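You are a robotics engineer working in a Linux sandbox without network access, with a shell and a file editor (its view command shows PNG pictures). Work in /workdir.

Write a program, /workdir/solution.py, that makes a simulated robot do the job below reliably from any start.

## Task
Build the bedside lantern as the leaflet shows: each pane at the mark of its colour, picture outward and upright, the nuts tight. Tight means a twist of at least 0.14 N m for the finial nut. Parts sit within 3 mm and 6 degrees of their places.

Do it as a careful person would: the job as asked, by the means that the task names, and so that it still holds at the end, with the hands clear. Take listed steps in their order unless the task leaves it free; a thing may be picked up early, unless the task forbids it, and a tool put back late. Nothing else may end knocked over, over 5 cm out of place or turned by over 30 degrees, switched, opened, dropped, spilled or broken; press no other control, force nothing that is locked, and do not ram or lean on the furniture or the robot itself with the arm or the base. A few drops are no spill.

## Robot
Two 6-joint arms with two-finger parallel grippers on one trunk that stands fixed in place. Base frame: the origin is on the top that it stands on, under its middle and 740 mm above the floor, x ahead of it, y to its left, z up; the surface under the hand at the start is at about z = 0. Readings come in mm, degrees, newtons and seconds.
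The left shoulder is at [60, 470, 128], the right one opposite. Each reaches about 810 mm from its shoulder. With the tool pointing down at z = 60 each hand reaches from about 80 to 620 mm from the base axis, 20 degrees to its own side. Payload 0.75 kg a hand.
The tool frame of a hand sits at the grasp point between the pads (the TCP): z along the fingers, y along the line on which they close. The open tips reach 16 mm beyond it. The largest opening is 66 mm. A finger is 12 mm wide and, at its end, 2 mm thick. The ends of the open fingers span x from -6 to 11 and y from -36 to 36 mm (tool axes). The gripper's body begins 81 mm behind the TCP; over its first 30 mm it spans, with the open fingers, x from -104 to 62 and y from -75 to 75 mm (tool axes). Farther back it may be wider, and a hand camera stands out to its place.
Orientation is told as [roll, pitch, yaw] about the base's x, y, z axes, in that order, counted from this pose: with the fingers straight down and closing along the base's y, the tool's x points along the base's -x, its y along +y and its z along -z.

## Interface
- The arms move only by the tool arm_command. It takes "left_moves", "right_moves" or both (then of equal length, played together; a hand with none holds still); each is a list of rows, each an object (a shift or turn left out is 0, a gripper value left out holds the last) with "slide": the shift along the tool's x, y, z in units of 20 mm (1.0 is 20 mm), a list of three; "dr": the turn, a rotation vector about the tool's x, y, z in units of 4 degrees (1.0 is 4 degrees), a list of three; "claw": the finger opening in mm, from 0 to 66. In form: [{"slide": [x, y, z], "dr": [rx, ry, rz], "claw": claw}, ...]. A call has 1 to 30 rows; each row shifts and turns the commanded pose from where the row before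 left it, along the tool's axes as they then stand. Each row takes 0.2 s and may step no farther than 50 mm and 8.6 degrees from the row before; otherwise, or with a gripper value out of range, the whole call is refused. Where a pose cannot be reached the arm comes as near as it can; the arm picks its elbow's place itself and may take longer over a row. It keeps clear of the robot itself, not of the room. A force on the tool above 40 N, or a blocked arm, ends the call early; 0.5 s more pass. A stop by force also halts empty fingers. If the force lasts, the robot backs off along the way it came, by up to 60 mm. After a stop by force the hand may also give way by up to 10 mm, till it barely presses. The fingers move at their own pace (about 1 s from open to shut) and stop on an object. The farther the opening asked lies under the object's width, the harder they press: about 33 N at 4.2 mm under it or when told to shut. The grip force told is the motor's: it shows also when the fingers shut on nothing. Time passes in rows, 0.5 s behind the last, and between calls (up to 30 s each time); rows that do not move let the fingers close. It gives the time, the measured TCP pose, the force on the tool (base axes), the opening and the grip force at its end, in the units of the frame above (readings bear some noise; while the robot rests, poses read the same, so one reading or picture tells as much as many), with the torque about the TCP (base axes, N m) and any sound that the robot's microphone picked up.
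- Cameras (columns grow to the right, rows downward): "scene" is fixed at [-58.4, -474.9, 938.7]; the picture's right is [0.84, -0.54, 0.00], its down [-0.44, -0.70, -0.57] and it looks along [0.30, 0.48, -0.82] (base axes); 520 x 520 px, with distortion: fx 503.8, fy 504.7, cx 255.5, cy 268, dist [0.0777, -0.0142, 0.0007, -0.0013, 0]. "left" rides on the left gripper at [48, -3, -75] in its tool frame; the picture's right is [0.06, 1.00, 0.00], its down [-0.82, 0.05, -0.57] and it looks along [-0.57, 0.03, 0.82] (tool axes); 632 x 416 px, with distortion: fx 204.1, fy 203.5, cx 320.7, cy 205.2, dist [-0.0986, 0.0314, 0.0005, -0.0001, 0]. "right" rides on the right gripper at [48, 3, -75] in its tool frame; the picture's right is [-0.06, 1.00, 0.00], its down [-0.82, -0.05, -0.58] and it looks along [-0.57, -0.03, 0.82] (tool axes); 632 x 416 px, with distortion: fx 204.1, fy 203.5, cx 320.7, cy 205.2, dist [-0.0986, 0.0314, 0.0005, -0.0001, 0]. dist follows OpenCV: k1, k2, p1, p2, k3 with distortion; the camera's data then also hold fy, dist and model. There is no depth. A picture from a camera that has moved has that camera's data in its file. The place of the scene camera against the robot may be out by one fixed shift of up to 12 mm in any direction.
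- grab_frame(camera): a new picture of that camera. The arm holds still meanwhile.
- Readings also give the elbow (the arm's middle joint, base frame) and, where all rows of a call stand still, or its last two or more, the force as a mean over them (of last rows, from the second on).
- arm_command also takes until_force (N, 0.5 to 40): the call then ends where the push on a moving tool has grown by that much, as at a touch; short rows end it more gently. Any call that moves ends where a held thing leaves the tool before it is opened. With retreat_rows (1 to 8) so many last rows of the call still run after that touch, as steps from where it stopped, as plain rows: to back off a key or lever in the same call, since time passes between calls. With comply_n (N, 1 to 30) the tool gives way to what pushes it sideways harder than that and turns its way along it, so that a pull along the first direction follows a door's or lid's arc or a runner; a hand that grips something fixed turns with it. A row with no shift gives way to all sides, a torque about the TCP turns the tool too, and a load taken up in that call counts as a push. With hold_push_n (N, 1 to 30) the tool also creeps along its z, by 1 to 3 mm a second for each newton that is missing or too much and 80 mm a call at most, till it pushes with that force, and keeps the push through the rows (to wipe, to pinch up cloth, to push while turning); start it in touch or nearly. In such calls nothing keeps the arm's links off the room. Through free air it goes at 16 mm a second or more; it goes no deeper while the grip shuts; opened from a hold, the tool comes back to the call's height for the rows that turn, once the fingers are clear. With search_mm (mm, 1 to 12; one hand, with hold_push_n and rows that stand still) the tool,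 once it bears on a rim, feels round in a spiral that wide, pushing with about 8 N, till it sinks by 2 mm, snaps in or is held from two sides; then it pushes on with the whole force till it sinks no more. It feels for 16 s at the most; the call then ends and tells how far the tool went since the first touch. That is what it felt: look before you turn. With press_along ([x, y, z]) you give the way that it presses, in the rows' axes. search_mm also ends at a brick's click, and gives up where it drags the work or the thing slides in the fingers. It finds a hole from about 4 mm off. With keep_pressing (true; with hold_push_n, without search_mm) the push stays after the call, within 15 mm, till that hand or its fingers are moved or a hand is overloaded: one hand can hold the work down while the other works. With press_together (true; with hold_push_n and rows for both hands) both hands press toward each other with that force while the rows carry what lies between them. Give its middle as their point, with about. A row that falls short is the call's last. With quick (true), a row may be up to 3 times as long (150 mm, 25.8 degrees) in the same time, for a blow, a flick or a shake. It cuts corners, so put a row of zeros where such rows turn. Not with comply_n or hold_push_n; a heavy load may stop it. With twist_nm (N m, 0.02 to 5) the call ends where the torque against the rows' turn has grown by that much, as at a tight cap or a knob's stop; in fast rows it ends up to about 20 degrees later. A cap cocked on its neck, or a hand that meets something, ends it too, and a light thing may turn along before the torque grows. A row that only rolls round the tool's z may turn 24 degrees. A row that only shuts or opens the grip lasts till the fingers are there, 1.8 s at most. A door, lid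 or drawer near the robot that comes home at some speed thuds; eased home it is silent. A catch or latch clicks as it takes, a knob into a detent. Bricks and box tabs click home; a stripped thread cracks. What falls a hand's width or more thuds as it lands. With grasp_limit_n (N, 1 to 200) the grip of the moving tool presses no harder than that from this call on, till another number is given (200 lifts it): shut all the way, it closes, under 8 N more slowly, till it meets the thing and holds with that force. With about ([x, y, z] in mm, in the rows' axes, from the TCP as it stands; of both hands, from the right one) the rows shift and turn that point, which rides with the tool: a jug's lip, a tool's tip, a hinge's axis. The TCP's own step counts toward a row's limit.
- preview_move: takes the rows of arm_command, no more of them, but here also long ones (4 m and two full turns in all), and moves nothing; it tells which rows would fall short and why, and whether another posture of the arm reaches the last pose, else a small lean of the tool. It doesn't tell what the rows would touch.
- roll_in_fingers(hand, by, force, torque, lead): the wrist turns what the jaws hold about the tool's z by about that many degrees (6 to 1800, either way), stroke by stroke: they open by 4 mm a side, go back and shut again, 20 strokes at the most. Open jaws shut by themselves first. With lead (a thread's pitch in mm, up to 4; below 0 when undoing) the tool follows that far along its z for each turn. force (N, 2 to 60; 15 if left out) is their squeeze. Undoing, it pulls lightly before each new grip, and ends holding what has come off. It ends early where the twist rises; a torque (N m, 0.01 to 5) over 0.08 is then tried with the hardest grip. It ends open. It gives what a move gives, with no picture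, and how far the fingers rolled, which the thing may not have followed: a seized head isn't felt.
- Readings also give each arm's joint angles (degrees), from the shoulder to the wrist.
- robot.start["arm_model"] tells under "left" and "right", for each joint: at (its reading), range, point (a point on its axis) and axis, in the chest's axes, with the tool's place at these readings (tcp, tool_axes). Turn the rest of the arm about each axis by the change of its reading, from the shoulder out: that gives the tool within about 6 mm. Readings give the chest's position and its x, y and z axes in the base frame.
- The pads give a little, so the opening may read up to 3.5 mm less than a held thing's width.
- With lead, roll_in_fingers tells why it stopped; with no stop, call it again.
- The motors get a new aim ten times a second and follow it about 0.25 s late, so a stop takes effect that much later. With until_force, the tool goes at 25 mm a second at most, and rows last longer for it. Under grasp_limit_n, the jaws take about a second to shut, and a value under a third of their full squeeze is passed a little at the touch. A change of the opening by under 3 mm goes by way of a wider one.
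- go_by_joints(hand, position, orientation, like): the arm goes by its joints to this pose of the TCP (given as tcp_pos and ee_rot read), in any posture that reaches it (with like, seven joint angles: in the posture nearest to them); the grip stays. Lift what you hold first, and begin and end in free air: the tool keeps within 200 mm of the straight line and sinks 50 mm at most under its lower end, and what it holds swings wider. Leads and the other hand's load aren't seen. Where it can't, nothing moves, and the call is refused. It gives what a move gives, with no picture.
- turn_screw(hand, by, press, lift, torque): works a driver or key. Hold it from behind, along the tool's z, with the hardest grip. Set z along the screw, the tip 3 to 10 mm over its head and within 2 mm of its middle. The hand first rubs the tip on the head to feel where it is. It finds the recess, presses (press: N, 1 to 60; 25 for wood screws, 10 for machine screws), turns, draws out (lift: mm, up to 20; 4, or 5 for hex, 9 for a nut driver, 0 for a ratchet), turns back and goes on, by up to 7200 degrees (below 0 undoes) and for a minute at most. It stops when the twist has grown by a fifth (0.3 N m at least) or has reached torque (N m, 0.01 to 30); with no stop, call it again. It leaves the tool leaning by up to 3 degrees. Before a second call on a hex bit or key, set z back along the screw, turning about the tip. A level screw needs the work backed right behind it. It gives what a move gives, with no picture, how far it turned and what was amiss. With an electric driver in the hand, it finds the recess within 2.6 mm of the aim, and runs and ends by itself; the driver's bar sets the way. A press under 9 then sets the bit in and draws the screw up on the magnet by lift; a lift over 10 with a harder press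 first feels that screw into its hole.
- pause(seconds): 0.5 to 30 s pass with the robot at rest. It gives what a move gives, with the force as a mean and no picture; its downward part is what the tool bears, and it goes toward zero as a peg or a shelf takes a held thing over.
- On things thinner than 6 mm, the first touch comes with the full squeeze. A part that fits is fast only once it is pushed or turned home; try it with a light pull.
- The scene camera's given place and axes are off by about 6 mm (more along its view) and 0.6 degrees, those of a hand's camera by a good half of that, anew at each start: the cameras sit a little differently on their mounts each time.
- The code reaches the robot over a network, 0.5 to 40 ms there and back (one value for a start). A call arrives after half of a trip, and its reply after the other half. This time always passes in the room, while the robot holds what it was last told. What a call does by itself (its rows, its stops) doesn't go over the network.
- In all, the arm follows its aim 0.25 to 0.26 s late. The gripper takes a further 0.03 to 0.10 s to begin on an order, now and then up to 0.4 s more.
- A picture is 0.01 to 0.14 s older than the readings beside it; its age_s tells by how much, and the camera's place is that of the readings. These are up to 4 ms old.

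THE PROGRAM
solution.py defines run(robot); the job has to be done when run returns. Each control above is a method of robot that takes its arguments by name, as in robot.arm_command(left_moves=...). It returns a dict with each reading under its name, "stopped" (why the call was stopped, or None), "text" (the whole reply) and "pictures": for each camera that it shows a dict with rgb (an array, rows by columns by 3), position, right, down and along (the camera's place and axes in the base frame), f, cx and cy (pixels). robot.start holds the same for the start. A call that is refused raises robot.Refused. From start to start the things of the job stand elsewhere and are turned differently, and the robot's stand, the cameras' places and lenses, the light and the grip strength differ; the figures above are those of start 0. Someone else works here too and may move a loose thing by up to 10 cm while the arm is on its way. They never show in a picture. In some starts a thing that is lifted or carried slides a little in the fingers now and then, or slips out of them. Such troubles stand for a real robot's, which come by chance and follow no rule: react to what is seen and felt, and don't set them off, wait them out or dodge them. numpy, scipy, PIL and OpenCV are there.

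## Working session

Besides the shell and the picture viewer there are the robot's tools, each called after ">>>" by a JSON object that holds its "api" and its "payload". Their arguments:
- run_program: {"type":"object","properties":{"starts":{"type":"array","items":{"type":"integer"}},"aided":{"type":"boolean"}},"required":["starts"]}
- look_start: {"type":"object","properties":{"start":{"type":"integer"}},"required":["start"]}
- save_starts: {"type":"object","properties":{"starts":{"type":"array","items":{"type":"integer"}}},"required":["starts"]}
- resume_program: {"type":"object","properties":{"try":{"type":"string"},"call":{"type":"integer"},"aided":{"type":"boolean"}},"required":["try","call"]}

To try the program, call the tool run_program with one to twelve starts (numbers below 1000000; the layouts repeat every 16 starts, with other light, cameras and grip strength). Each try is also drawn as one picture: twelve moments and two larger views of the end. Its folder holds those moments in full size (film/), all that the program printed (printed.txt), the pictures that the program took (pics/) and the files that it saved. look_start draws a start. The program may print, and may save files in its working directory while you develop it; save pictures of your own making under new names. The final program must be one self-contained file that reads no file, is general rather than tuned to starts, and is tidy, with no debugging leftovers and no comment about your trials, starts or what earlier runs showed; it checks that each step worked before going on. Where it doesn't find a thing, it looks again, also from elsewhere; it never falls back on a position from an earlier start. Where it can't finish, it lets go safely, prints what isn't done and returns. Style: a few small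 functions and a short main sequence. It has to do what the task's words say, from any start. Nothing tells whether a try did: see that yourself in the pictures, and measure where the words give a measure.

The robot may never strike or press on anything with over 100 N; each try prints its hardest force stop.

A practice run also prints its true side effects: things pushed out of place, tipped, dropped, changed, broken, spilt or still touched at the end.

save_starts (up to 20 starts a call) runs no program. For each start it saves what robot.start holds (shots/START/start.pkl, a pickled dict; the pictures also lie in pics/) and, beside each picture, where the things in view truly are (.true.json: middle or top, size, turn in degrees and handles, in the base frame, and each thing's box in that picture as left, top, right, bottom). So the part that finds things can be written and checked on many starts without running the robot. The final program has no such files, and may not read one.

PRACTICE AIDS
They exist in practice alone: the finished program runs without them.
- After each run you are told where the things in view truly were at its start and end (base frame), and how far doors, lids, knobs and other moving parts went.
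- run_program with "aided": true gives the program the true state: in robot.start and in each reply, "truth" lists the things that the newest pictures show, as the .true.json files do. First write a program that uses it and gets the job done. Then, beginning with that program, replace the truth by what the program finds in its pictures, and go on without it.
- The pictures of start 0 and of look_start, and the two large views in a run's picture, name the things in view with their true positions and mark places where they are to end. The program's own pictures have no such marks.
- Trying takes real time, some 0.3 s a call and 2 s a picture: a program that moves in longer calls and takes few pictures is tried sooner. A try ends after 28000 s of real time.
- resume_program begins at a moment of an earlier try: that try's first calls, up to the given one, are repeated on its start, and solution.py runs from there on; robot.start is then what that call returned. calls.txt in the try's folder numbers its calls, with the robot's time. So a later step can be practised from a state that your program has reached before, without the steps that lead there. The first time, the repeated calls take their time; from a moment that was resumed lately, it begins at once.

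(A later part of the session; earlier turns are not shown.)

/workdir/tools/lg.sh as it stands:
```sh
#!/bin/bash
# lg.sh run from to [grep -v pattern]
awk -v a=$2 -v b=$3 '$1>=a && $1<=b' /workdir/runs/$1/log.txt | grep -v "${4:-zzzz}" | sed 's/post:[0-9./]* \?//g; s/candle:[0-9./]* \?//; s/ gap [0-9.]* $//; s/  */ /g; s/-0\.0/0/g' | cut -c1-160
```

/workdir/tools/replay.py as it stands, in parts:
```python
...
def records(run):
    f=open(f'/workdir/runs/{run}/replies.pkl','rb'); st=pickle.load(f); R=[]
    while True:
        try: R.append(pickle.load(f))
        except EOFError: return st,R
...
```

View /tmp/a.png

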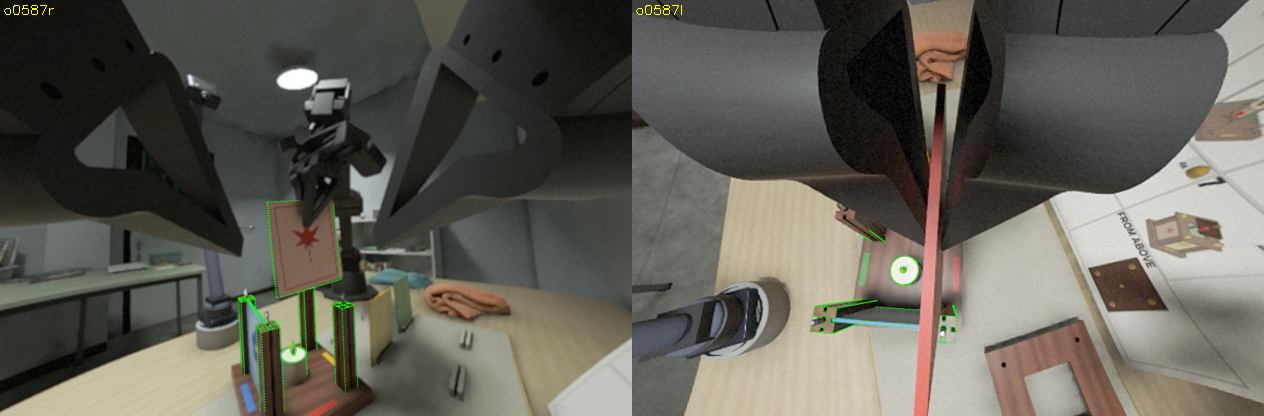

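```bash
cd /workdir && export OMP_NUM_THREADS=1 && python3 - <<'E'
import sys; sys.path[:0]=['/workdir/tools']
import replay as RP
s,R=RP.records('041_start106')
for n in (581,584,590,592,593,600,602): r=R[n-1][2]; print(n,R[n-1][0],r['left_joint angles'],r['left_elbow'],r['left_tcp_pos'])
E
tools/lg.sh 041_start106 575 585 "along\|steer" | cut -c1-130;  tools/lg.sh 041_start110 588 640 "track\|WATCH" | sed 's/true\[/\[/; s/ t [0-9.]* gap [0-9.]*//; s/top frame:[0-9./]*//' | cut -c1-112
```

```text
581 arm_command [33.8, 17.1, 0.0, 83.8, -19.1, 87.1, -51.1] [181.0, 389.0, 397.0] [440.4, 293.8, 153.2]
584 arm_command [57.7, 43.7, 0.0, 13.2, 12.9, 113.0, 137.8] [194.0, 258.1, 304.0] [311.2, -3.0, 274.8]
590 arm_command [56.0, 49.0, 0.0, 2.0, 17.3, 115.5, 139.3] [208.0, 250.1, 279.9] [317.7, -7.5, 281.1]
592 arm_command [55.8, 49.7, 0.0, 1.8, 18.3, 115.7, 139.3] [210.1, 249.0, 276.8] [317.8, -8.5, 275.9]
575 look l red:0.71/0.4 green:0.81/0.4
575 look l red:0.82/0.4
578 TAKE_HOLD l t 566.2 gap 1.9 [436.3 300.1 102.3] [0.3 0 -0.3 0 0.0 0] true[441 305 66]y-90.0t4 d[2 -2 0]
583 look l red:0.83/0.5
583 look r red:0.48/1.2
583 CHECK_HOLD l t 569.8 gap 1.9 [437.9 297.3 153.9] [-1.9 0.1 -1.3 0.0 5.6 -0.6] true[444 303 118]y-90.0t4 d[3 -2 -1]
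585 WATCH r t 581.3 gap 65.9 [433.6 -134.4 261.8] [-19.0 0.3 91.7 -119.0 120.2 -15.2] true[244 -48 89]y-17.0t0 d[-64 -42 -149]
585 INSERT red pane l aside [0.0 0.0 0.0]
592 steer 5 moves, left [-0.7 -0.1 10.9 -0.4 -0.2 -0.1]
593 along 119 at [1.1 -0.2 117.0] [-0.4 -0.1 -0.3] F [4 -13 4]
595 steer 2 moves, left [-0.3 0.3 0.3 -0.2 -0.1 0.2]
596 along 114.5 at [-0.4 -0.3 116.5] [-0.2 -0.1 0.2] F [4 -10 3]
597 along 110 at [0.1 0.0 114.7] [-0.5 -0.4 0.0] F [4 -11 8]
598 along 110 at [0.4 -0.1 114.9] [-0.9 -0.8 0.1] F [2 -8 10]
599 along 110 at [1.0 0.0 114.2] [-1.4 -1.3 -0.2] F [2 -8 12]
600 WIGGLE F [-0 3 1]
601 along 110 at [1.6 0.0 112.5] [-1.6 -1.3 -0.2] F [1 -7 11]
602 along 110 at [4.1 -0.4 111.0] [-1.8 -1.6 -0.3] F [2 -9 13]
604 look l green:1.00/0.1 
604 look r blue:0.28/0.1 green:0.86/0.1 
606 look l blue:0.94/0.2
606 look r blue:0.60/0.1
606 CHECK_HOLD l [205.6 -24.3 237.3] [1.0 0.8 -1.1 -1.5 -5.6 -0.4] [204 -31 201]y66.0t5 d[-0 -4 0]
606 NOTIN blue pane depth 116 at [-5.7 -0.7 111.2] [3.7 -1.8 -0.2] [204 -31 201]y66.0t5 d[-0 -4 0]
608 along 142.2 at [-5.3 -0.1 143.1] [3.6 -2.1 -0.4] F [-4 10 -6]
608 INSERT blue pane l aside [0.6 0.6 0.0]
610 look l green:1.00/0.0 
610 look r blue:0.58/0.1 green:0.90/0.1 
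612 look l blue:0.90/0.5
612 look r blue:0.62/0.2
612 CHECK_HOLD l [205.7 -23.7 269.3] [1.0 0.6 -1.1 -1.4 -5.8 -0.3] [204 -31 233]y65.0t5 d[-1 -4 0]
617 look l green:0.96/0.1 
617 look r blue:0.44/0.1 green:0.85/0.1 
620 steer 3 moves, left [-0.5 -0.2 7.4 -0.1 -0.1 -0.1]
621 along 119 at [-0.1 -0.8 118.2] [0.2 0.1 -0.2] F [6 -13 4]
624 steer 3 moves, left [-0.2 -0.2 3.0 -0.1 -0.2 0]
625 along 114.5 at [1.2 0.3 117.7] [-0.1 -0.2 0.0] F [4 -9 3]
626 along 110 at [3.4 0.0 112.9] [-0.6 -0.6 -0.2] F [3 -10 6]
627 along 110 at [4.0 -0.5 112.2] [-0.9 -0.9 -0.2] F [3 -10 7]
628 along 110 at [4.4 -0.9 112.0] [-1.1 -1.1 -0.3] F [4 -9 8]
630 look l green:1.00/0.1 
630 look r blue:0.49/0.2 green:0.86/0.1 
632 look l blue:0.95/0.2
632 look r blue:0.50/0.8
632 CHECK_HOLD l [204.8 -25.4 237.6] [1.9 0.5 -1.4 -1.4 -5.8 -0.3] [202 -35 202]y65.0t3 d[0 -3 0]
633 along 99 at [2.9 3.0 111.5] [-3.4 -1.0 -0.3] F [1 -2 14]
634 WIGGLE F [-3 6 0]
635 along 99 at [1.1 6.3 106.5] [-3.6 -1.2 -0.2] F [2 -0 15]
637 look l green:1.00/0.1 
637 look r blue:0.30/0.0 green:0.83/0.1 
639 look l blue:0.94/0.4
639 look r blue:0.62/1.4
639 CHECK_HOLD l [210.1 -23.2 230.4] [-0.1 -0.1 -2.5 -1.3 1.4 0.2] [206 -36 196]y65.0t10 d[-1 -3 -0]
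639 NOTIN blue pane depth 116 at [9.4 6.8 108.4] [-11.0 -1.5 -0.7] [206 -36 196]y65.0t10 d[-1 -3 -0]Traceback (most recent call last):
  File "<stdin>", line 4, in <module>
KeyError: 'left_joint angles'
```

```bash
cd /workdir && export OMP_NUM_THREADS=1 && cat > /tmp/ent.py <<'E'
import glob,re,sys,numpy as np
np.set_printoptions(suppress=True,precision=1,linewidth=200)
S=[]
for d in sorted(glob.glob('runs/04[01]_start*')):
    cur=None
    for l in open(d+'/log.txt'):
        v=[np.array(x.split(),float) for x in re.findall(r'\[([-\d. ]*)\]',l)]
        if 'PLAN' in l and 'pane' in l: to=v[-1]
        if 'DONE' in l: base=v[-1]
        if ' INSERT ' in l and 'pane' in l: cur=[]; att=abs(v[0]).max()>0
        elif cur is not None and ' along ' in l: cur.append(np.r_[v[0],v[1]])
        elif cur is not None and ('INSERTED' in l or 'NOTIN' in l):
            if 'depth 116' in l:
                C=np.array(cur); a=np.radians(base[5]); r=to[:2]-base[:2]; r=np.array([r[0]*np.cos(a)+r[1]*np.sin(a),-r[0]*np.sin(a)+r[1]*np.cos(a)])
                k=int(abs(r[1])>abs(r[0])); i=np.argmax(C[:,2]<116.3)
                if i>0 and C[i,2]<116.3:
                    t=min((C[i-1,2]-115.5)/(C[i-1,2]-C[i,2]),1); e=C[i-1]+t*(C[i]-C[i-1]); S.append((v[0][2]<5,att,e[k],e[1-k],e[5],e[3]))
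            cur=None
S=np.array(S,float); print(len(S),'first-try',S[S[:,1]==0,0].mean(),'retry',S[S[:,1]==1,0].mean(),(S[:,1]==1).sum())
for name,c,E in (('across',2,(0,.3,.6,1,1.5,9)),('along',3,(0,.3,.6,1,1.5,9)),('yaw',4,(0,.15,.3,.5,9)),('swing',5,(0,.2,.4,.8,9))):
    print(name,*[f"<{b}:{int(S[m,0].sum())}/{m.sum()}" for a,b in zip(E,E[1:]) for m in [(abs(S[:,c])>=a)&(abs(S[:,c])<b)]])
m=(abs(S[:,2])<.7)&(abs(S[:,3])<.7); print('both small',S[m,0].sum(),m.sum())
E
python3 /tmp/ent.py; for s in 103 108; do tail -2 runs/041_start$s/joints.txt | sed 's/ M .*//; s/-0\.00/0/g' | cut -c1-170; done
```

```text
130 first-try 0.7956989247311828 retry 0.5675675675675675 37
across <0.3:44/49 <0.6:25/30 <1:16/24 <1.5:7/12 <9:3/15
along <0.3:31/34 <0.6:24/30 <1:19/27 <1.5:13/18 <9:8/21
yaw <0.15:66/84 <0.3:23/32 <0.5:6/12 <9:0/2
swing <0.2:47/50 <0.4:32/39 <0.8:14/26 <9:2/15
both small 52.0 56
941 r 31 1048.0 d [-35.58 11.28 -1.18 41.34 11.50 -13.53] lead [-35.69 -2.48 90.91 57.39 -23.00 23.81] q [66 8 1 -18 98 -35] p [221.1 -241.6 678.0] F [1 -1 -1]
944 r 30 1050.0 d [-20.76 -12.83 -1.39 17.93 56.26 -107.53] lead [-89.13 -38.05 97.85 82.18 0.85 57.54] q [147 10 5 -84 106 -58] p [40.8 -231.3 666.2] F [2 0 -3]
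75 l 16 152.6 d [53.03 13.67 -38.24 -60.55 42.20 20.59] lead [0.32 2.80 17.58 -1.45 -11.61 8.37] q [-50 17 48 -24 96 68] p [265.9 104.4 383.3] F [-5 5 -7]
77 l 19 154.2 d [-45.49 -0.15 1.65 56.98 -0.13 -146.02] lead [-44.52 -9.15 63.53 56.68 -34.14 -124.65] q [-51 28 3 -25 118 55] p [248.5 130.4 490.2] F [-2 3 -3]
```

```bash
cd /workdir && awk '$1>=62 && $1<=75' runs/041_start108/joints.txt | sed 's/ d \[[^]]*\]//; s/ M \[[^]]*\]//; s/-0\.00/0/g; s/\(\.[0-9]\)[0-9]/\1/g' | cut -c1-125 | tail -7; grep -v "look\|track\|steer" runs/041_start108/log.txt | tail -n +3 | cut -c1-140 | head -8;  grep "PLAN nut\|MISHAP in check\|TAKE_HOLD\|INSPECT nut" runs/041_start103/log.txt | tail -13 | cut -c1-135; awk '$1>=925 && $1<=941' runs/041_start103/joints.txt | sed 's/ d \[[^]]*\]//; s/ M \[[^]]*\]//; s/-0\.00/0/g; s/\(\.[0-9]\)[0-9]/\1/g' | cut -c1-125 | tail -5
```

```text
69 l 3 139.2 lead [-0.4 13.2 4.8 31.8 -13.9 -34.3] q [-101 16 117 43 22 43] p [38.1 74.0 49.3] F [2 4 6] gap 0.0 22.5
70 l 11 142.0 lead [1.6 7.5 8.1 3.8 -15.0 -7.2] q [-103 8 109 39 37 51] p [46.9 60.2 141.4] F [1 -0 -4] gap 0.0 23.2
71 l 10 144.5 lead [3.0 3.4 11.0 -1.1 -14.5 -3.8] q [-106 4 97 40 51 54] p [47.7 53.0 234.1] F [-0 -1 -4] gap 0.0 22.3
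72 l 3 146.4 lead [3.1 3.5 11.2 -1.1 -14.6 -3.6] q [-106 4 97 40 51 54] p [47.6 52.8 235.6] F [0 -0 -2] gap 53.6 0.1
73 l 3 147.6 lead [3.3 2.8 11.5 -2.3 -14.4 -2.8] q [-106 3 95 40 53 55] p [47.2 49.0 251.4] F [2 -2 -4] gap 53.6 0.1
74 l 3 148.7 lead [3.6 2.5 12.0 -3.1 -14.3 -2.1] q [-106 3 91 38 56 58] p [46.9 49.8 267.8] F [1 -0 -4] gap 53.6 0.0
75 l 16 152.6 lead [0.3 2.8 17.5 -1.4 -11.6 8.3] q [-50 17 48 -24 96 68] p [265.9 104.4 383.3] F [-5 5 -7] gap 65.6 0.0
50 STOCK base[221 1 8] post[121 141 9] post[121 207 9] post[121 273 9] post[121 339 9] yellow pane[221 171 9] green pane[221 307 9] blue pan
saved s00 at call 50
56 INSPECT candle True [52.2 67.6 18.6] tilt 88 true[28 65 19]y92.0t90 d[5 -1 -1]
56 PLAN candle [52 68 19] left lean -80.0 effort [92, 45] to [140 -200 29] STOP 36.5 s
69 TAKE_HOLD l t 139.2 gap 0.0 [38.1 74.0 49.3] [-6.6 0.0 16.8 0.0 -0.1 0.0] true[28 65 19]y92.0t90 d[4 6 -7]
70 MISHAP in check_hold the candle is not between the fingers
74 RELEASE l t 148.7 gap 53.6 [46.9 49.8 267.8] [52.2 67.9 19.8 106.4 -28.4 -110.4] true[28 65 19]y92.0t90 d[5 -2 -2]
74 BACK_OFF l t 148.7 gap 53.6 [46.9 49.8 267.8] [52.2 67.9 19.8 106.4 -28.4 -110.4] true[28 65 19]y92.0t90 d[5 -2 -2]
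794 INSPECT nut True [152.5 -351.3 10.2] tilt 0 true[149 -351 21]y11.0t0 d[-3 0 -1]
794 PLAN nut [152 -351 10] right lean -0.0 effort [81, 47] to [294 -37 160] last 4.4 s
821 TAKE_HOLD r t 868.2 gap 0.0 [207.7 -300.4 265.2] [-211.3 0.0 -113.5 0.0 -9.9 0.0] true[149 -351 21]y11.0t0 d[39 -41 -27]
822 MISHAP in check_hold the nut is not between the fingers
839 INSPECT nut True [152.5 -350.9 9.4] tilt 0 true[149 -351 21]y11.0t0 d[-3 -0 -0]
839 PLAN nut [152 -351 9] right lean -0.0 effort [57, 47] to [295 -37 160] last 4.6 s
851 TAKE_HOLD r t 917.9 gap 0.0 [153.5 -347.8 51.5] [2.9 0.0 23.0 0.0 0.7 0.0] true[149 -351 21]y11.0t0 d[-5 -0 -1]
852 MISHAP in check_hold the nut is not between the fingers
868 INSPECT nut True [153.6 -351.4 9.4] tilt 0 true[150 -351 21]y11.0t0 d[-4 0 -0]
868 PLAN nut [154 -351 9] right lean -0.0 effort [48, 47] to [295 -37 160] last 4.3 s
893 TAKE_HOLD r t 981.9 gap 0.0 [142.2 -365.2 100.3] [-19.6 0.0 70.2 0.0 -4.3 0.0] true[150 -351 21]y11.0t0 d[12 -1 -2]
894 MISHAP in check_hold the nut is not between the fingers
912 INSPECT nut False [153.6 -351.1 9.7] tilt 0 true[150 -351 21]y11.0t0 d[-4 0 -1]
933 l 7 1041.6 lead [1.0 -0.5 -0.8 -0.2 0.6 0.9] q [-15 -10 96 4 80 -8] p [350.9 406.3 253.7] F [5 -2 2] gap 66.0 0.0
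935 l 8 1043.8 lead [0.4 0.1 -1.6 -0.2 0.9 0.8] q [-38 -6 92 2 100 5] p [257.7 325.0 256.8] F [-3 3 -4] gap 66.0 0.1
937 l 6 1045.6 lead [0.8 -0.2 -0.6 -0.1 0.7 1.0] q [-62 -27 103 2 106 1] p [132.9 343.6 277.2] F [2 -3 3] gap 66.0 0.0
938 r 28 1046.4 lead [0.8 -13.4 91.3 14.9 -34.2 37.4] q [65 8 2 -17 98 -35] p [222.4 -241.5 677.1] F [-1 -0 -0] gap 66.0 0.0 
941 r 31 1048.0 lead [-35.6 -2.4 90.9 57.3 -23.0 23.8] q [66 8 1 -18 98 -35] p [221.1 -241.6 678.0] F [1 -1 -1] gap 66.0 0.1
```

```bash
cd /workdir && export OMP_NUM_THREADS=1 && (awk '$1>=795 && $1<=803' runs/041_start103/joints.txt;awk '$1>=840 && $1<=848' runs/041_start103/joints.txt; awk '$1>=57 && $1<=64' runs/041_start108/joints.txt) | sed 's/ d \[[^]]*\]//; s/ M \[[^]]*\]//; s/-0\.00/0/g; s/\(\.[0-9]\)[0-9]/\1/g; s/ gap [0-9. ]*//' | cut -c1-125; python3 - <<'E'
import sys; sys.path[:0]=['/workdir/tools']
import replay as RP
s,R=RP.records('041_start103')
for n in range(796,804):
    r=R[n-1][2]
    if 'right_elbow' in r: print(n,r['right_joint angles'],r['right_elbow'],[k for k in r if not k.startswith(('left','right','chest'))])
E
```

```text
795 l 12 809.2 lead [0.8 -0.1 -0.4 -0.1 0.6 0.9] q [-62 -27 103 2 106 1] p [133.5 344.1 278.3] F [1 -4 3]
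796 r 9 811.6 lead [0.6 0.0 19.5 0.5 -20.1 0.1] q [51 -23 119 -2 85 -24] p [172.3 -331.6 178.8] F [2 3 2]
798 r 11 814.1 lead [1.0 11.5 22.0 0.5 -33.7 0.6] q [51 -31 138 -2 74 -24] p [138.0 -371.1 104.4] F [3 2 2]right hand out of 
799 r 4 814.8 lead [1.3 24.2 25.7 0.6 -50.1 0.8] q [51 -31 138 -2 74 -24] p [137.9 -371.2 104.2] F [3 2 2]right hand out of r
801 r 4 815.7 lead [1.7 40.3 31.4 0.8 -71.9 1.0] q [51 -31 138 -2 74 -24] p [137.8 -371.5 103.7] F [2 1 2]right hand out of r
802 r 4 817.0 lead [1.6 40.0 31.2 180.8 -63.2 180.5] q [52 -31 139 -1 68 -24] p [151.1 -352.6 103.8] F [-1 0 1]
803 r 19 818.2 lead [-177.9 11.8 40.2 180.8 -53.8 1.1] q [51 -33 139 -1 71 -25] p [142.1 -365.7 104.0] F [1 -1 0]right hand o
840 l 12 908.2 lead [1.2 -0.2 -0.6 -0.1 0.6 0.9] q [-62 -27 103 2 106 1] p [132.6 343.9 277.5] F [1 -3 4]
841 r 7 910.2 lead [-0.0 -0.3 -0.1 0.0 -0.2 -0.7] q [52 -22 139 -2 65 -36] p [151.6 -351.5 79.2] F [2 3 2]
843 r 3 911.4 lead [-0.0 0.0 -0.1 -0.1 -0.1 -0.5] q [52 -20 141 -2 61 -37] p [152.2 -350.6 64.9] F [0 1 4]
844 r 2 912.4 lead [0.0 -0.0 0.0 -0.3 -0.3 0.0] q [52 -18 142 -2 58 -37] p [152.8 -350.2 55.4] F [-0 0 3]
846 r 3 913.4 lead [0.1 2.4 1.5 -0.4 -4.0 0.5] q [52 -17 142 -2 56 -37] p [152.7 -349.9 49.4] F [0 1 3]right hand out of reac
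847 r 3 914.1 lead [0.1 6.3 3.7 -0.4 -10.2 0.6] q [52 -17 143 -2 56 -37] p [152.8 -350.2 48.4] F [0 2 3]right hand out of rea
848 r 3 914.9 lead [0.1 10.3 6.0 -0.4 -16.4 0.7] q [52 -17 143 -2 56 -37] p [152.8 -350.3 48.3] F [-1 1 3]right hand out of r
57 r 6 124.9 lead [0.1 -0.2 -0.2 -0.0 0.3 -0.0] q [60 -28 102 -4 106 2] p [135.2 -345.4 279.4] F [2 3 4]
58 l 23 130.5 lead [0.1 -0.2 -0.1 0.0 0.2 0.2] q [-102 12 114 36 28 50] p [32.8 72.7 82.2] F [-1 -1 3]
60 l 3 131.7 lead [0.5 -0.4 0.0 -0.4 -0.6 0.8] q [-102 14 115 38 26 49] p [33.8 73.0 69.0] F [-1 -0 3]
61 l 2 132.6 lead [0.3 -0.1 -0.1 -0.2 -0.1 0.2] q [-102 15 116 39 23 47] p [33.8 72.8 59.7] F [-0 -0 3]
63 l 3 133.7 lead [-0.1 1.6 0.7 4.8 -2.1 -5.2] q [-102 16 117 43 22 43] p [34.9 72.4 49.8] F [-1 0 2]left hand out of reach, 
64 l 1 134.4 lead [-0.1 1.5 0.6 4.7 -2.3 -5.1] q [-102 16 117 42 22 44] p [34.1 73.3 48.7] F [-1 0 1]
796 [51.4, -33.9, 0.0, 130.6, -2.1, 85.1, -24.2] [-14.2, -562.1, 410.0] ['stopped', 'clock', 'pictures']
798 [51.5, -42.2, 0.0, 149.6, -1.8, 74.5, -24.2] [-38.1, -593.0, 389.9] ['stopped', 'clock', 'pictures']
799 [51.5, -42.2, 0.0, 149.7, -1.8, 74.5, -24.2] [-38.1, -593.0, 389.9] ['stopped', 'clock', 'pictures']
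801 [51.5, -42.2, 0.0, 149.7, -1.8, 74.5, -24.2] [-38.1, -593.0, 389.9] ['stopped', 'clock', 'pictures']
802 [51.5, -41.9, 0.0, 149.7, -1.4, 67.7, -24.1] [-37.1, -592.0, 391.0] ['stopped', 'clock', 'pictures']
803 [51.0, -43.8, 0.0, 150.4, -1.4, 71.5, -24.8] [-44.1, -598.0, 386.0] ['stopped', 'clock', 'pictures']
```

```bash
cd /workdir; cat build.sh; wc -l src/*.py devtools.py; cat src/a_geometry.py src/d_arm.py
```

```text
#!/bin/sh
cd /workdir; cat src/*.py > main.py; python3 -c "import main"
  117 src/a_geometry.py
  124 src/b_shapes.py
  246 src/c_vision.py
  225 src/d_arm.py
  309 src/e_look.py
  128 src/f_plan.py
  236 src/g_handle.py
  196 src/h_steps.py
  134 devtools.py
 1715 total
"""Builds the bedside lantern: candle, posts, panes, top frame, nuts and roof on the base.

The hand cameras find the parts by colour and then follow them by their edges. One Kalman filter holds
the poses of all parts and the errors of both arms, so each picture also calibrates the arm that took it.
Lengths are in mm and angles in degrees; a pose is a 4 x 4 matrix.
"""
import contextlib
import functools
import itertools
import math
import operator

import cv2
import numpy as np
from numpy.linalg import inv, norm
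from scipy.spatial import ConvexHull
from scipy.spatial.transform import Rotation

RAD = math.pi / 180
X, Y, Z = np.eye(3)
first = operator.itemgetter(0)


class Failure(Exception):
    """The job cannot be finished."""


class Mishap(Failure):
    """A step went wrong, but may be tried again."""


# ---------------------------------------------------------------- geometry

def pose(shift=(0, 0, 0), turn=(0, 0, 0)):
    result = np.eye(4)
    result[:3, :3] = cv2.Rodrigues(np.array(turn, float) * RAD)[0]
    result[:3, 3] = shift
    return result


def unpose(frame):
    """Shift and rotation vector of a pose, as six numbers."""
    return np.r_[frame[:3, 3], Rotation.from_matrix(frame[:3, :3]).as_rotvec(degrees=True)]


def nudged(frame, step):
    return frame @ pose(step[:3], step[3:])


def shifted(frame, shift):
    return pose(shift) @ frame


def between(start, end, share):
    return nudged(start, share * unpose(inv(start) @ end))


def moved(frame, points):
    return np.asarray(points, float) @ frame[:3, :3].T + frame[:3, 3]


def unit(vectors):
    return vectors / (norm(vectors, axis=-1, keepdims=True) + 1e-12)


def heading(vector):
    return math.degrees(math.atan2(vector[1], vector[0]))


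def tilt(frame):
    return math.degrees(math.acos(np.clip(frame[2, 2], -1, 1)))


def adjoint(frame):
    """Turns a small step in the frame's own axes into a twist in its parent's axes."""
    axes = frame[:3, :3]
    return np.block([[axes, np.cross(frame[:3, 3], axes.T).T * RAD], [np.zeros((3, 3)), axes]])


def spread(slack):
    return np.diag(np.square(slack))


def pointing(place, yaw, lean=0, bank=0):
    """Tool pose with the fingers down, leaning forward along the yaw and banked to the side."""
    return pose(place, yaw * Z) @ pose(turn=(180 - lean) * Y) @ pose(turn=bank * X)


# ---------------------------------------------------------------- kinematics

UPPER_ARM, FOREARM, HAND = 305.94, 300.0, 199.7
LINKS = ((0, Z), (0, Y), (UPPER_ARM, Y), (0, Z), (FOREARM, Y), (0, Z))
LOWEST = np.array([-170, -85, 16, -150, 18, -168])
HIGHEST = np.array([170, 76, 158, 150, 121, 168])


def joint_frames(root, angles):
    """The frames of the six joints, and last that of the tool."""
    frames = []
    for (length, axis), angle in zip(LINKS, angles):
        root = root @ pose(length * Z, angle * axis)
        frames.append(root)
    return frames + [root @ pose(HAND * Z)]


def joint_angles(root, tool):
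    """Inverse kinematics, elbow up. Out of reach, the elbow comes out straight."""
    tool = inv(root) @ tool
    wrist = tool[:3, 3] - HAND * tool[:3, 2]
    elbow = math.acos(np.clip((wrist @ wrist - UPPER_ARM ** 2 - FOREARM ** 2) / (2 * UPPER_ARM * FOREARM), -1, 1))
    shoulder = (math.atan2(norm(wrist[:2]), wrist[2])
                - math.atan2(FOREARM * math.sin(elbow), UPPER_ARM + FOREARM * math.cos(elbow)))
    rest = inv(pose(turn=heading(wrist) * Z) @ pose(turn=(shoulder + elbow) / RAD * Y)) @ tool
    return np.array([heading(wrist), shoulder / RAD, elbow / RAD,
                     heading(rest[:2, 2]), tilt(rest), heading(rest[2, :2] * (-1, 1))])


# ---------------------------------------------------------------- the arms

REACH_OF_JOINTS = np.array([9, 9, 7, 4, 4, 2])


class Arm:
    """One arm: its calibrated tool and camera, and its motion."""

    def __init__(self, robot, scene, name):
        self.robot, self.scene, self.name = robot, scene, name
        self.side = 1 if name == "left" else -1
        self.root = pose((60, 470 * self.side, 128))
        self.other, self.mount, self.tension = None, None, np.zeros(6)
        scene.fixtures.append((ARM_FOOT, self.root))
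        self.stand = Node(scene, None, self.root, (4, 2, 1.5, 0.25, 0.25, 0.25))
        self.joints = Joints(scene, self.stand, slack=(0.8, 0.5, 0.5, 2.5, 1.5, 2.5))
        self.tool = Node(scene, self.joints, slack=(0.5, 0.5, 0.7, 0.15, 0.15, 0.15))
        picture = robot.start["pictures"][name]
        self.note(robot.start)
        self.command, self.claw, self.in_step = self.reading, 66, False
        self.camera = Node(scene, self.tool, inv(self.reading) @ camera_pose(picture), (2.5, 2.5, 5, 0.3, 0.3, 0.3))

    def note(self, reply):
        self.reply = reply
        turn = Rotation.from_euler("xyz", reply[self.name + "_ee_rot"], degrees=True).as_rotvec(degrees=True)
        self.follow(pose(reply[self.name + "_tcp_pos"], turn) @ pose(turn=180 * Y))
        self.gap = reply[self.name + "_finger_gap"]
        self.force, self.twist = np.array(reply[self.name + "_contact_force"]), reply[self.name + "_moment"][2]

    def follow(self, reading):
        angles = joint_angles(self.root, reading)
        if self.joints.angles.any():
            travel = min(norm((angles - self.joints.angles) * (2, 2, 2, 1, 1, 1)) / 150, 1)
            self.tool.loosen(np.array([0.25, 0.25, 0.25, 0.06, 0.06, 0.06]) * math.sqrt(travel))
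        self.reading, self.joints.angles = reading, angles

    def solve(self, tool):
        """The joint readings at which the tool truly has this pose."""
        return joint_angles(self.stand.local, tool @ inv(self.tool.local)) - self.joints.offsets

    def tool_at(self, angles):
        return joint_frames(self.stand.local, angles + self.joints.offsets)[-1] @ self.tool.local

    def range_to(self, frame):
        return norm((frame - self.root)[:2, 3])

    def reaches(self, tool):
        angles = self.solve(tool)
        return bool(np.all((LOWEST <= angles) & (angles <= HIGHEST)))

    def play(self, path, claw=None):
        """Commands a list of joint angles, one for each row."""
        self.claw = self.claw if claw is None else claw
        for batch in itertools.batched(path, 30):
            rows = []
            for angles in batch:
                goal = joint_frames(self.root, angles)[-1]
                step, self.command = unpose(inv(self.command) @ goal), goal
                rows.append({"slide": list(step[:3] / 20), "dr": list(step[3:] / 4), "claw": self.claw})
            self.note(self.robot.arm_command(**{self.name + "_moves": rows}))
            if self.reply["stopped"]:
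                self.command, self.in_step = self.reading, False
                return False
        return True

    def get_in_step(self):
        """After a stop the robot's own aim is known only roughly; an absolute move sets it anew."""
        turn = Rotation.from_matrix((self.command @ pose(turn=180 * Y))[:3, :3]).as_euler("xyz", degrees=True)
        with contextlib.suppress(self.robot.Refused):
            self.note(self.robot.go_by_joints(hand=self.name, position=list(self.command[:3, 3]), orientation=list(turn),
                                              like=self.reply[self.name + "_joint angles"]))
            self.in_step = True

    @property
    def held(self):
        return [thing for thing in self.scene.things if thing.parent is self.tool]

    @property
    def aim(self):
        return joint_angles(self.root, self.command)

    def allowance(self, angles):
        """How far the command has to lie ahead of the joints, against their friction and the arm's weight."""
        upper, fore = np.sin(np.cumsum(angles[1:3]) * RAD)
        load = upper + 0.75 * fore
        return self.tension * (0.1, 0.05 + 0.5 * abs(load), 0.48, 0.1, 0.15, 0.08) - (0, 0.95 * load, 0.5 * fore, 0, 0, 0)

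    def rows(self, waypoints, pace, lead=0):
        """Commands, row by row, for a way through the waypoints at about this many mm a row, with a soft start and stop."""
        fine = [self.aim]
        for start, goal in itertools.pairwise([self.joints.angles, *waypoints]):
            count = 1 + int(abs(goal - start).max() / 2)
            for angles in np.linspace(start, goal, count + 1)[1:]:
                self.tension = np.clip(self.tension + (goal - start) / count / 0.12, -1, 1)
                fine.append(angles + self.allowance(angles) + lead)
        frames = [joint_frames(self.root, angles)[-1] for angles in fine]
        steps = np.array([unpose(inv(a) @ b) for a, b in zip(frames, frames[1:])])
        cost = np.r_[0, np.cumsum(np.maximum(norm(steps[:, :3], axis=1) / pace, norm(steps[:, 3:], axis=1) / 8) + 1e-6)]
        speed = np.ones(1) if cost[-1] <= 0.5 else np.r_[0.5, np.ones(max(math.ceil(cost[-1] - 1), 0)), 0.5]
        marks = np.cumsum(speed) / speed.sum() * cost[-1]
        return list(np.array([np.interp(marks, cost, column) for column in np.array(fine).T]).T)

    def body(self, angles, claw):
        frames = joint_frames(self.stand.local, angles + self.joints.offsets)
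        tool = frames[-1] @ self.tool.local
        return [(jaws(round(claw)), tool), (HOUSING, tool), (ARM_TUBE, frames[3])]

    def clearance(self, angles, claw, alone=False):
        """The distance between the arm, with what it holds, and all else."""
        body = self.body(angles, claw) + [(thing.shape, self.tool_at(angles) @ thing.local) for thing in self.held]
        other = [] if alone else self.other.body(self.other.joints.angles, self.other.gap)
        return min(self.scene.clearance(body, self.held), gap_among(body, other) - 25)

    def raised(self, tool, height):
        """This pose higher up, drawn in toward the shoulder as far as the reach demands."""
        inward = unit((self.root[:3, 3] - tool[:3, 3]) * (1, 1, 0))
        poses = (shifted(tool, height * Z + step * inward) for step in range(0, 200, 10))
        return next(filter(self.reaches, poses), tool)

    def route(self, tool, claw):
        """Joint waypoints of a clear way to this pose, or None."""
        start, goal = self.joints.angles, self.solve(tool)
        if self.clearance(goal, claw) < 3:
            return None
        at_ends = min(self.clearance(start, claw), self.clearance(goal, claw)) - 1.5

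        @functools.cache
        def clear(a, b, needed):
            steps = list(np.linspace(a, b, 2 + int(norm(np.subtract(b, a) * REACH_OF_JOINTS) / 20)))
            return all(self.clearance(angles, claw) > needed for angles in steps[3::4] + steps)

        lifts = sorted(itertools.product((0, 40, 90, 160, 240), repeat=2), key=sum)
        detours = [[], [self.home], *([pointing((x, y * self.side, 300), -60 * self.side, 30)] for x in (280, 400) for y in (150, 0))]
        for margin, detour, (up, down) in itertools.product((14, 6), detours, lifts):
            way = [start, *map(self.solve, (self.raised(self.tool.world, up), *detour, self.raised(tool, down))), goal]
            if all(clear(tuple(a), tuple(b), min(margin, at_ends)) for a, b in itertools.pairwise(way)):
                return way[1:]
        return None

    def try_travel(self, tool, claw=None):
        """By a clear way to a true tool pose. Tells if there was a way."""
        if not self.in_step:
            self.get_in_step()
        way = self.route(tool, max(self.gap, claw or 0))
        if way is None:
            return False
        path = self.rows(way, 35)
        if not self.play(path + path[-1:], claw):
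            raise Mishap(f"the {self.name} arm was stopped on its way")
        return True

    def travel(self, tool, claw=None):
        """Goes to a pose, and to that end sends the arms home if they are in each other's way."""
        for mover in (self.other, self, self.other, self):
            if self.try_travel(tool, claw):
                return
            if mover.away:
                mover.try_travel(mover.home)
        raise Mishap(f"the {self.name} arm finds no clear way")

    @property
    def home(self):
        return pointing((135, 345 * self.side, 280), -60 * self.side)

    @property
    def away(self):
        return norm(self.tool.world - self.home) > 40

    def park(self):
        if self.away:
            self.travel(self.home)

    def slide(self, tool):
        """On a straight line to a true tool pose, keeping up whatever lead the command has over the joints."""
        lead, start = self.aim - self.joints.angles - self.allowance(self.joints.angles), self.tool.world
        count = 1 + int(norm(tool[:3, 3] - start[:3, 3]) / 10)
        return self.play(self.rows([self.solve(between(start, tool, (k + 1) / count)) for k in range(count)], 12, lead))

    def relax(self):
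        """Takes the command back to the joints, so that the hand presses on nothing."""
        self.tension = np.zeros(6)
        self.play(self.rows([self.joints.angles], 12))

    def press(self, push):
        """Bears straight down with about this force, from the shoulder and the elbow alone."""
        for _ in range(3):
            if abs(push - self.force[2]) > 2.5:
                self.play([self.aim + np.clip(push - self.force[2], -15, 15) * np.array([0, 0.08, 0.04, 0, 0, 0])])

    def shift(self, way):
        return self.slide(shifted(self.tool.world, way))

    def steer(self, local, target, tolerance=0.5):
        """Swings a frame that rides on the tool over a target from the wrist alone, whose light joints stick the least."""
        for _ in range(5):
            tool = self.tool.world
            frame, wrist = tool @ local, moved(tool, -HAND * Z)
            error = np.r_[(target - frame)[:2, 3], 0, 0.8 * unpose(target @ inv(frame))[5]]
            effect = np.c_[np.cross(np.eye(3), frame[:3, 3] - wrist) * RAD * (1, 1, 0.3), 0.8 * Z].T
            turn = np.linalg.lstsq(effect, error)[0]
            if norm(effect @ turn) < tolerance:
                return
            self.slide(pose(wrist, turn) @ pose(-wrist) @ tool)

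    def wiggle(self):
        """Small circles of the wrist, which free a part that has caught in its guides."""
        angles = np.arange(12) * math.pi / 3
        self.play([*self.aim + np.c_[np.zeros((12, 3)), np.sin(angles), np.cos(angles), 1.5 * np.sin(angles / 2)], self.aim])

    def roll(self, angle):
        """Turns the last joint alone."""
        start = self.aim
        return self.play(np.linspace(start, np.r_[start[:5], angle], 2 + int(abs(angle - start[5]) / 22.5))[1:])

    def grip(self, claw):
        self.play([self.aim] * 3, claw)

    def photo(self):
        picture = self.robot.grab_frame(camera=self.name)["pictures"][self.name]
        if self.mount is None:
            self.mount = inv(self.reading) @ camera_pose(picture)
        self.follow(camera_pose(picture) @ inv(self.mount))
        return Photo(picture, self)
```

```bash
cd /workdir; cat src/f_plan.py
```

```text
# ---------------------------------------------------------------- planning how to carry a part

PAD, HOVER, REGRIP = np.array([3, 0, 11]), 35, 90


class Grasp:
    """A way to hold a part: the tool's pose in the part's frame, and the width between the fingers."""

    def __init__(self, point, yaw, lean, width, cost=0, pad=PAD, roll=0):
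        self.tool = pointing(point, yaw, lean) @ pose(turn=roll * Z) @ pose(-pad)
        self.width, self.opening, self.cost = width, width + 16, abs(lean) + cost


def leans(*angles):
    return [sign * angle for angle in angles for sign in (1, -1)]


GRASPS = {
    POST: [Grasp((0, 0, 85), 0, lean, 22) for lean in (0, *leans(10, 20, 30, 40), 50)],
    PANE: [Grasp((0, aside, 85), yaw, lean, 3, abs(aside))
           for yaw in (90, 270) for lean in (0, *leans(10, 20, 30, 40)) for aside in (0, 15, -15)],
    FRAME: [Grasp((54.5, 0, 3), yaw, lean, 41) for yaw in (90, 270) for lean in (0, *leans(10, 20, 30))],
    NUT: [Grasp((0, 0, 9), 0, 0, 19.5, pad=9.5 * Z),
          *(Grasp((0, 0, 8.5), 0, lean, 19.5, pad=PAD + 2 * Z) for lean in leans(20, 40, 70, 90, 116, 140))],
    CANDLE: [Grasp((0, 0, 18), 0, 0, 38), *(Grasp((0, 0, 21), 0, lean, 38) for lean in leans(20, 40, 50, 70, 115)),
             *(Grasp((0, 0, 14), 0, lean, 38) for lean in leans(80, 90)),
             *(Grasp((0, 0, 19), 0, 90, 38, 60, PAD + 13 * Z, roll) for roll in leans(90))],
    ROOF: [Grasp((0, 0, 35), yaw, lean, 12) for yaw in range(0, 90, 15) for lean in (0, *leans(15, 30))],
}
SYMMETRY = {POST: 4, PANE: 1, FRAME: 4, NUT: 24, CANDLE: 24, ROOF: 4}


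class Place:
    """A pose on a parent where a part can rest. For `depth` above it the part is guided."""

    def __init__(self, parent, local, depth=0, plumb=False):
        self.parent, self.local, self.depth, self.plumb = parent, local, depth, plumb

    def above(self, height, aside=0):
        return self.parent.world @ shifted(self.local, height * Z + aside)

    def offset(self, thing):
        return moved(inv(self.parent.world), thing.world[:3, 3]) - self.local[:3, 3]

    def has(self, thing):
        return np.all(abs(self.offset(thing) + 2 * Z) < (3, 3, 4.5)) and tilt(inv(self.above(0)) @ thing.world) < (3 if thing.shape.radius > 40 else 8)

    def turned(self, angle):
        return Place(self.parent, self.local @ pose(turn=angle * Z), self.depth, self.plumb)


def strain(arm, tool):
    """How awkward a pose is for the arm; infinite if it is out of reach."""
    angles = arm.solve(tool)
    room = np.minimum(angles - LOWEST, HIGHEST - angles)
    return np.inf if room.min() < 0 else np.clip((20, 20, 30, 100, 15, 80) - room, 0, None) @ (1, 1, 1.2, 0.3, 1, 0.2)


def height_over_pads(shape, place, tool):
    return moved(place, shape.points)[:, 2].max() - moved(tool, PAD)[2]


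def easiest_hold(thing, arm, grasp, place):
    """The least effort of holding the thing at a place, and the place turned as the part's symmetry allows for that."""
    options, best = [], (np.inf, place)
    for angle in range(0, 360, 360 // SYMMETRY[thing.shape]) if not (place.plumb and grasp.cost) else ():
        turned = place.turned(angle)
        low = turned.above(0) @ grasp.tool
        effort = strain(arm, low)
        if effort < np.inf:
            top = shifted(low, (max(place.depth, height_over_pads(thing.shape, turned.above(0), low)) + HOVER) * Z)
            unwound = 0.6 * (arm.solve(top)[5] - LOWEST[5]) if place.plumb and thing.shape is NUT else 0
            options.append((effort + strain(arm, top) + unwound, turned, low, top))
    for effort, turned, low, top in sorted(options, key=first):
        if effort >= best[0]:
            break
        tips, *body = arm.body(arm.solve(low), grasp.opening)
        body += arm.body(arm.solve(top), grasp.opening) + arm.body(arm.solve(between(low, top, 0.5)), grasp.opening)[1:]
        if ((leeway := thing.scene.clearance([tips], [thing])) > -3 and (room := thing.scene.clearance(body, [thing])) > 5
                and gap_among(body, arm.other.body(arm.other.solve(arm.other.home), 66)) > 48):
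            best = min(best, (effort + 40 * max(1 - leeway, 0) + 6 * max(18 - room, 0), turned), key=first)
    return best


def plan(arms, thing, seat, stops, failed):
    """Arm, grasp, start and end of the first leg of the easiest way to the seat, by way of two stops at most."""
    hold = functools.lru_cache(None)(functools.partial(easiest_hold, thing))
    start, ends = Place(thing.parent, thing.local, thing.depth), [(0, seat)]
    ways = list(itertools.product(arms, GRASPS[thing.shape]))

    def onward(way):
        best = (np.inf, None)
        for rest, end in ends:
            if rest < best[0]:
                best = min(best, (rest + hold(*way, end)[0], end), key=first)
        return best[0] + way[1].cost + 30 * failed.count(way), best[1]

    legs = [(np.inf,)]
    for stage in range(3):
        for way in ways:
            if hold(*way, start)[0] < np.inf:
                effort, end = onward(way)
                legs.append((effort + hold(*way, start)[0] + REGRIP * stage, way, end))
        if stage == 2 or min(legs, key=first)[0] < REGRIP * (stage + 1.3):
            break
        rests = [(rest, way) for way in ways if (rest := onward(way)[0]) < np.inf]
        ends = sorted(((min(rest + hold(*way, stop)[0] for rest, way in rests), stop) for stop in stops if rests), key=first)
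    if min(legs, key=first)[0] == np.inf:
        raise Failure(f"no arm can bring the {thing.name} to its place")
    _, way, end = min(legs, key=first)
    return (*way, hold(*way, start)[1], hold(*way, end)[1], end is seat)


def free_spots(thing):
    """Places on the board and the table where the thing can be set down for a new grip."""
    scene, room, spots = thing.scene, thing.shape.radius + 12, []
    others = [(other.shape, inv(other.world)) for other in scene.things if other is not thing]
    others += [(shape, inv(place)) for shape, place in scene.fixtures if shape not in (TABLE, BOARD)]
    for column, row in itertools.product(range(3, 12), range(-9, 10)) if thing.shape is not PANE else ():
        point = np.array([40 * column, 40 * row, 25])
        if (scene.floor(point, room) == scene.floor(point, -room)
                and all(shape.distances(moved(frame, point)) > room for shape, frame in others)):
            ground = pose((*point[:2], scene.floor(point) + 1))
            fallen = FALLEN.get(thing.shape, [])[::3] if tilt(thing.world) > 60 and column % 2 and row % 2 else []
            spots += [Place(scene.table, ground @ attitude) for attitude in (pose(), *fallen)]
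    return spots
```

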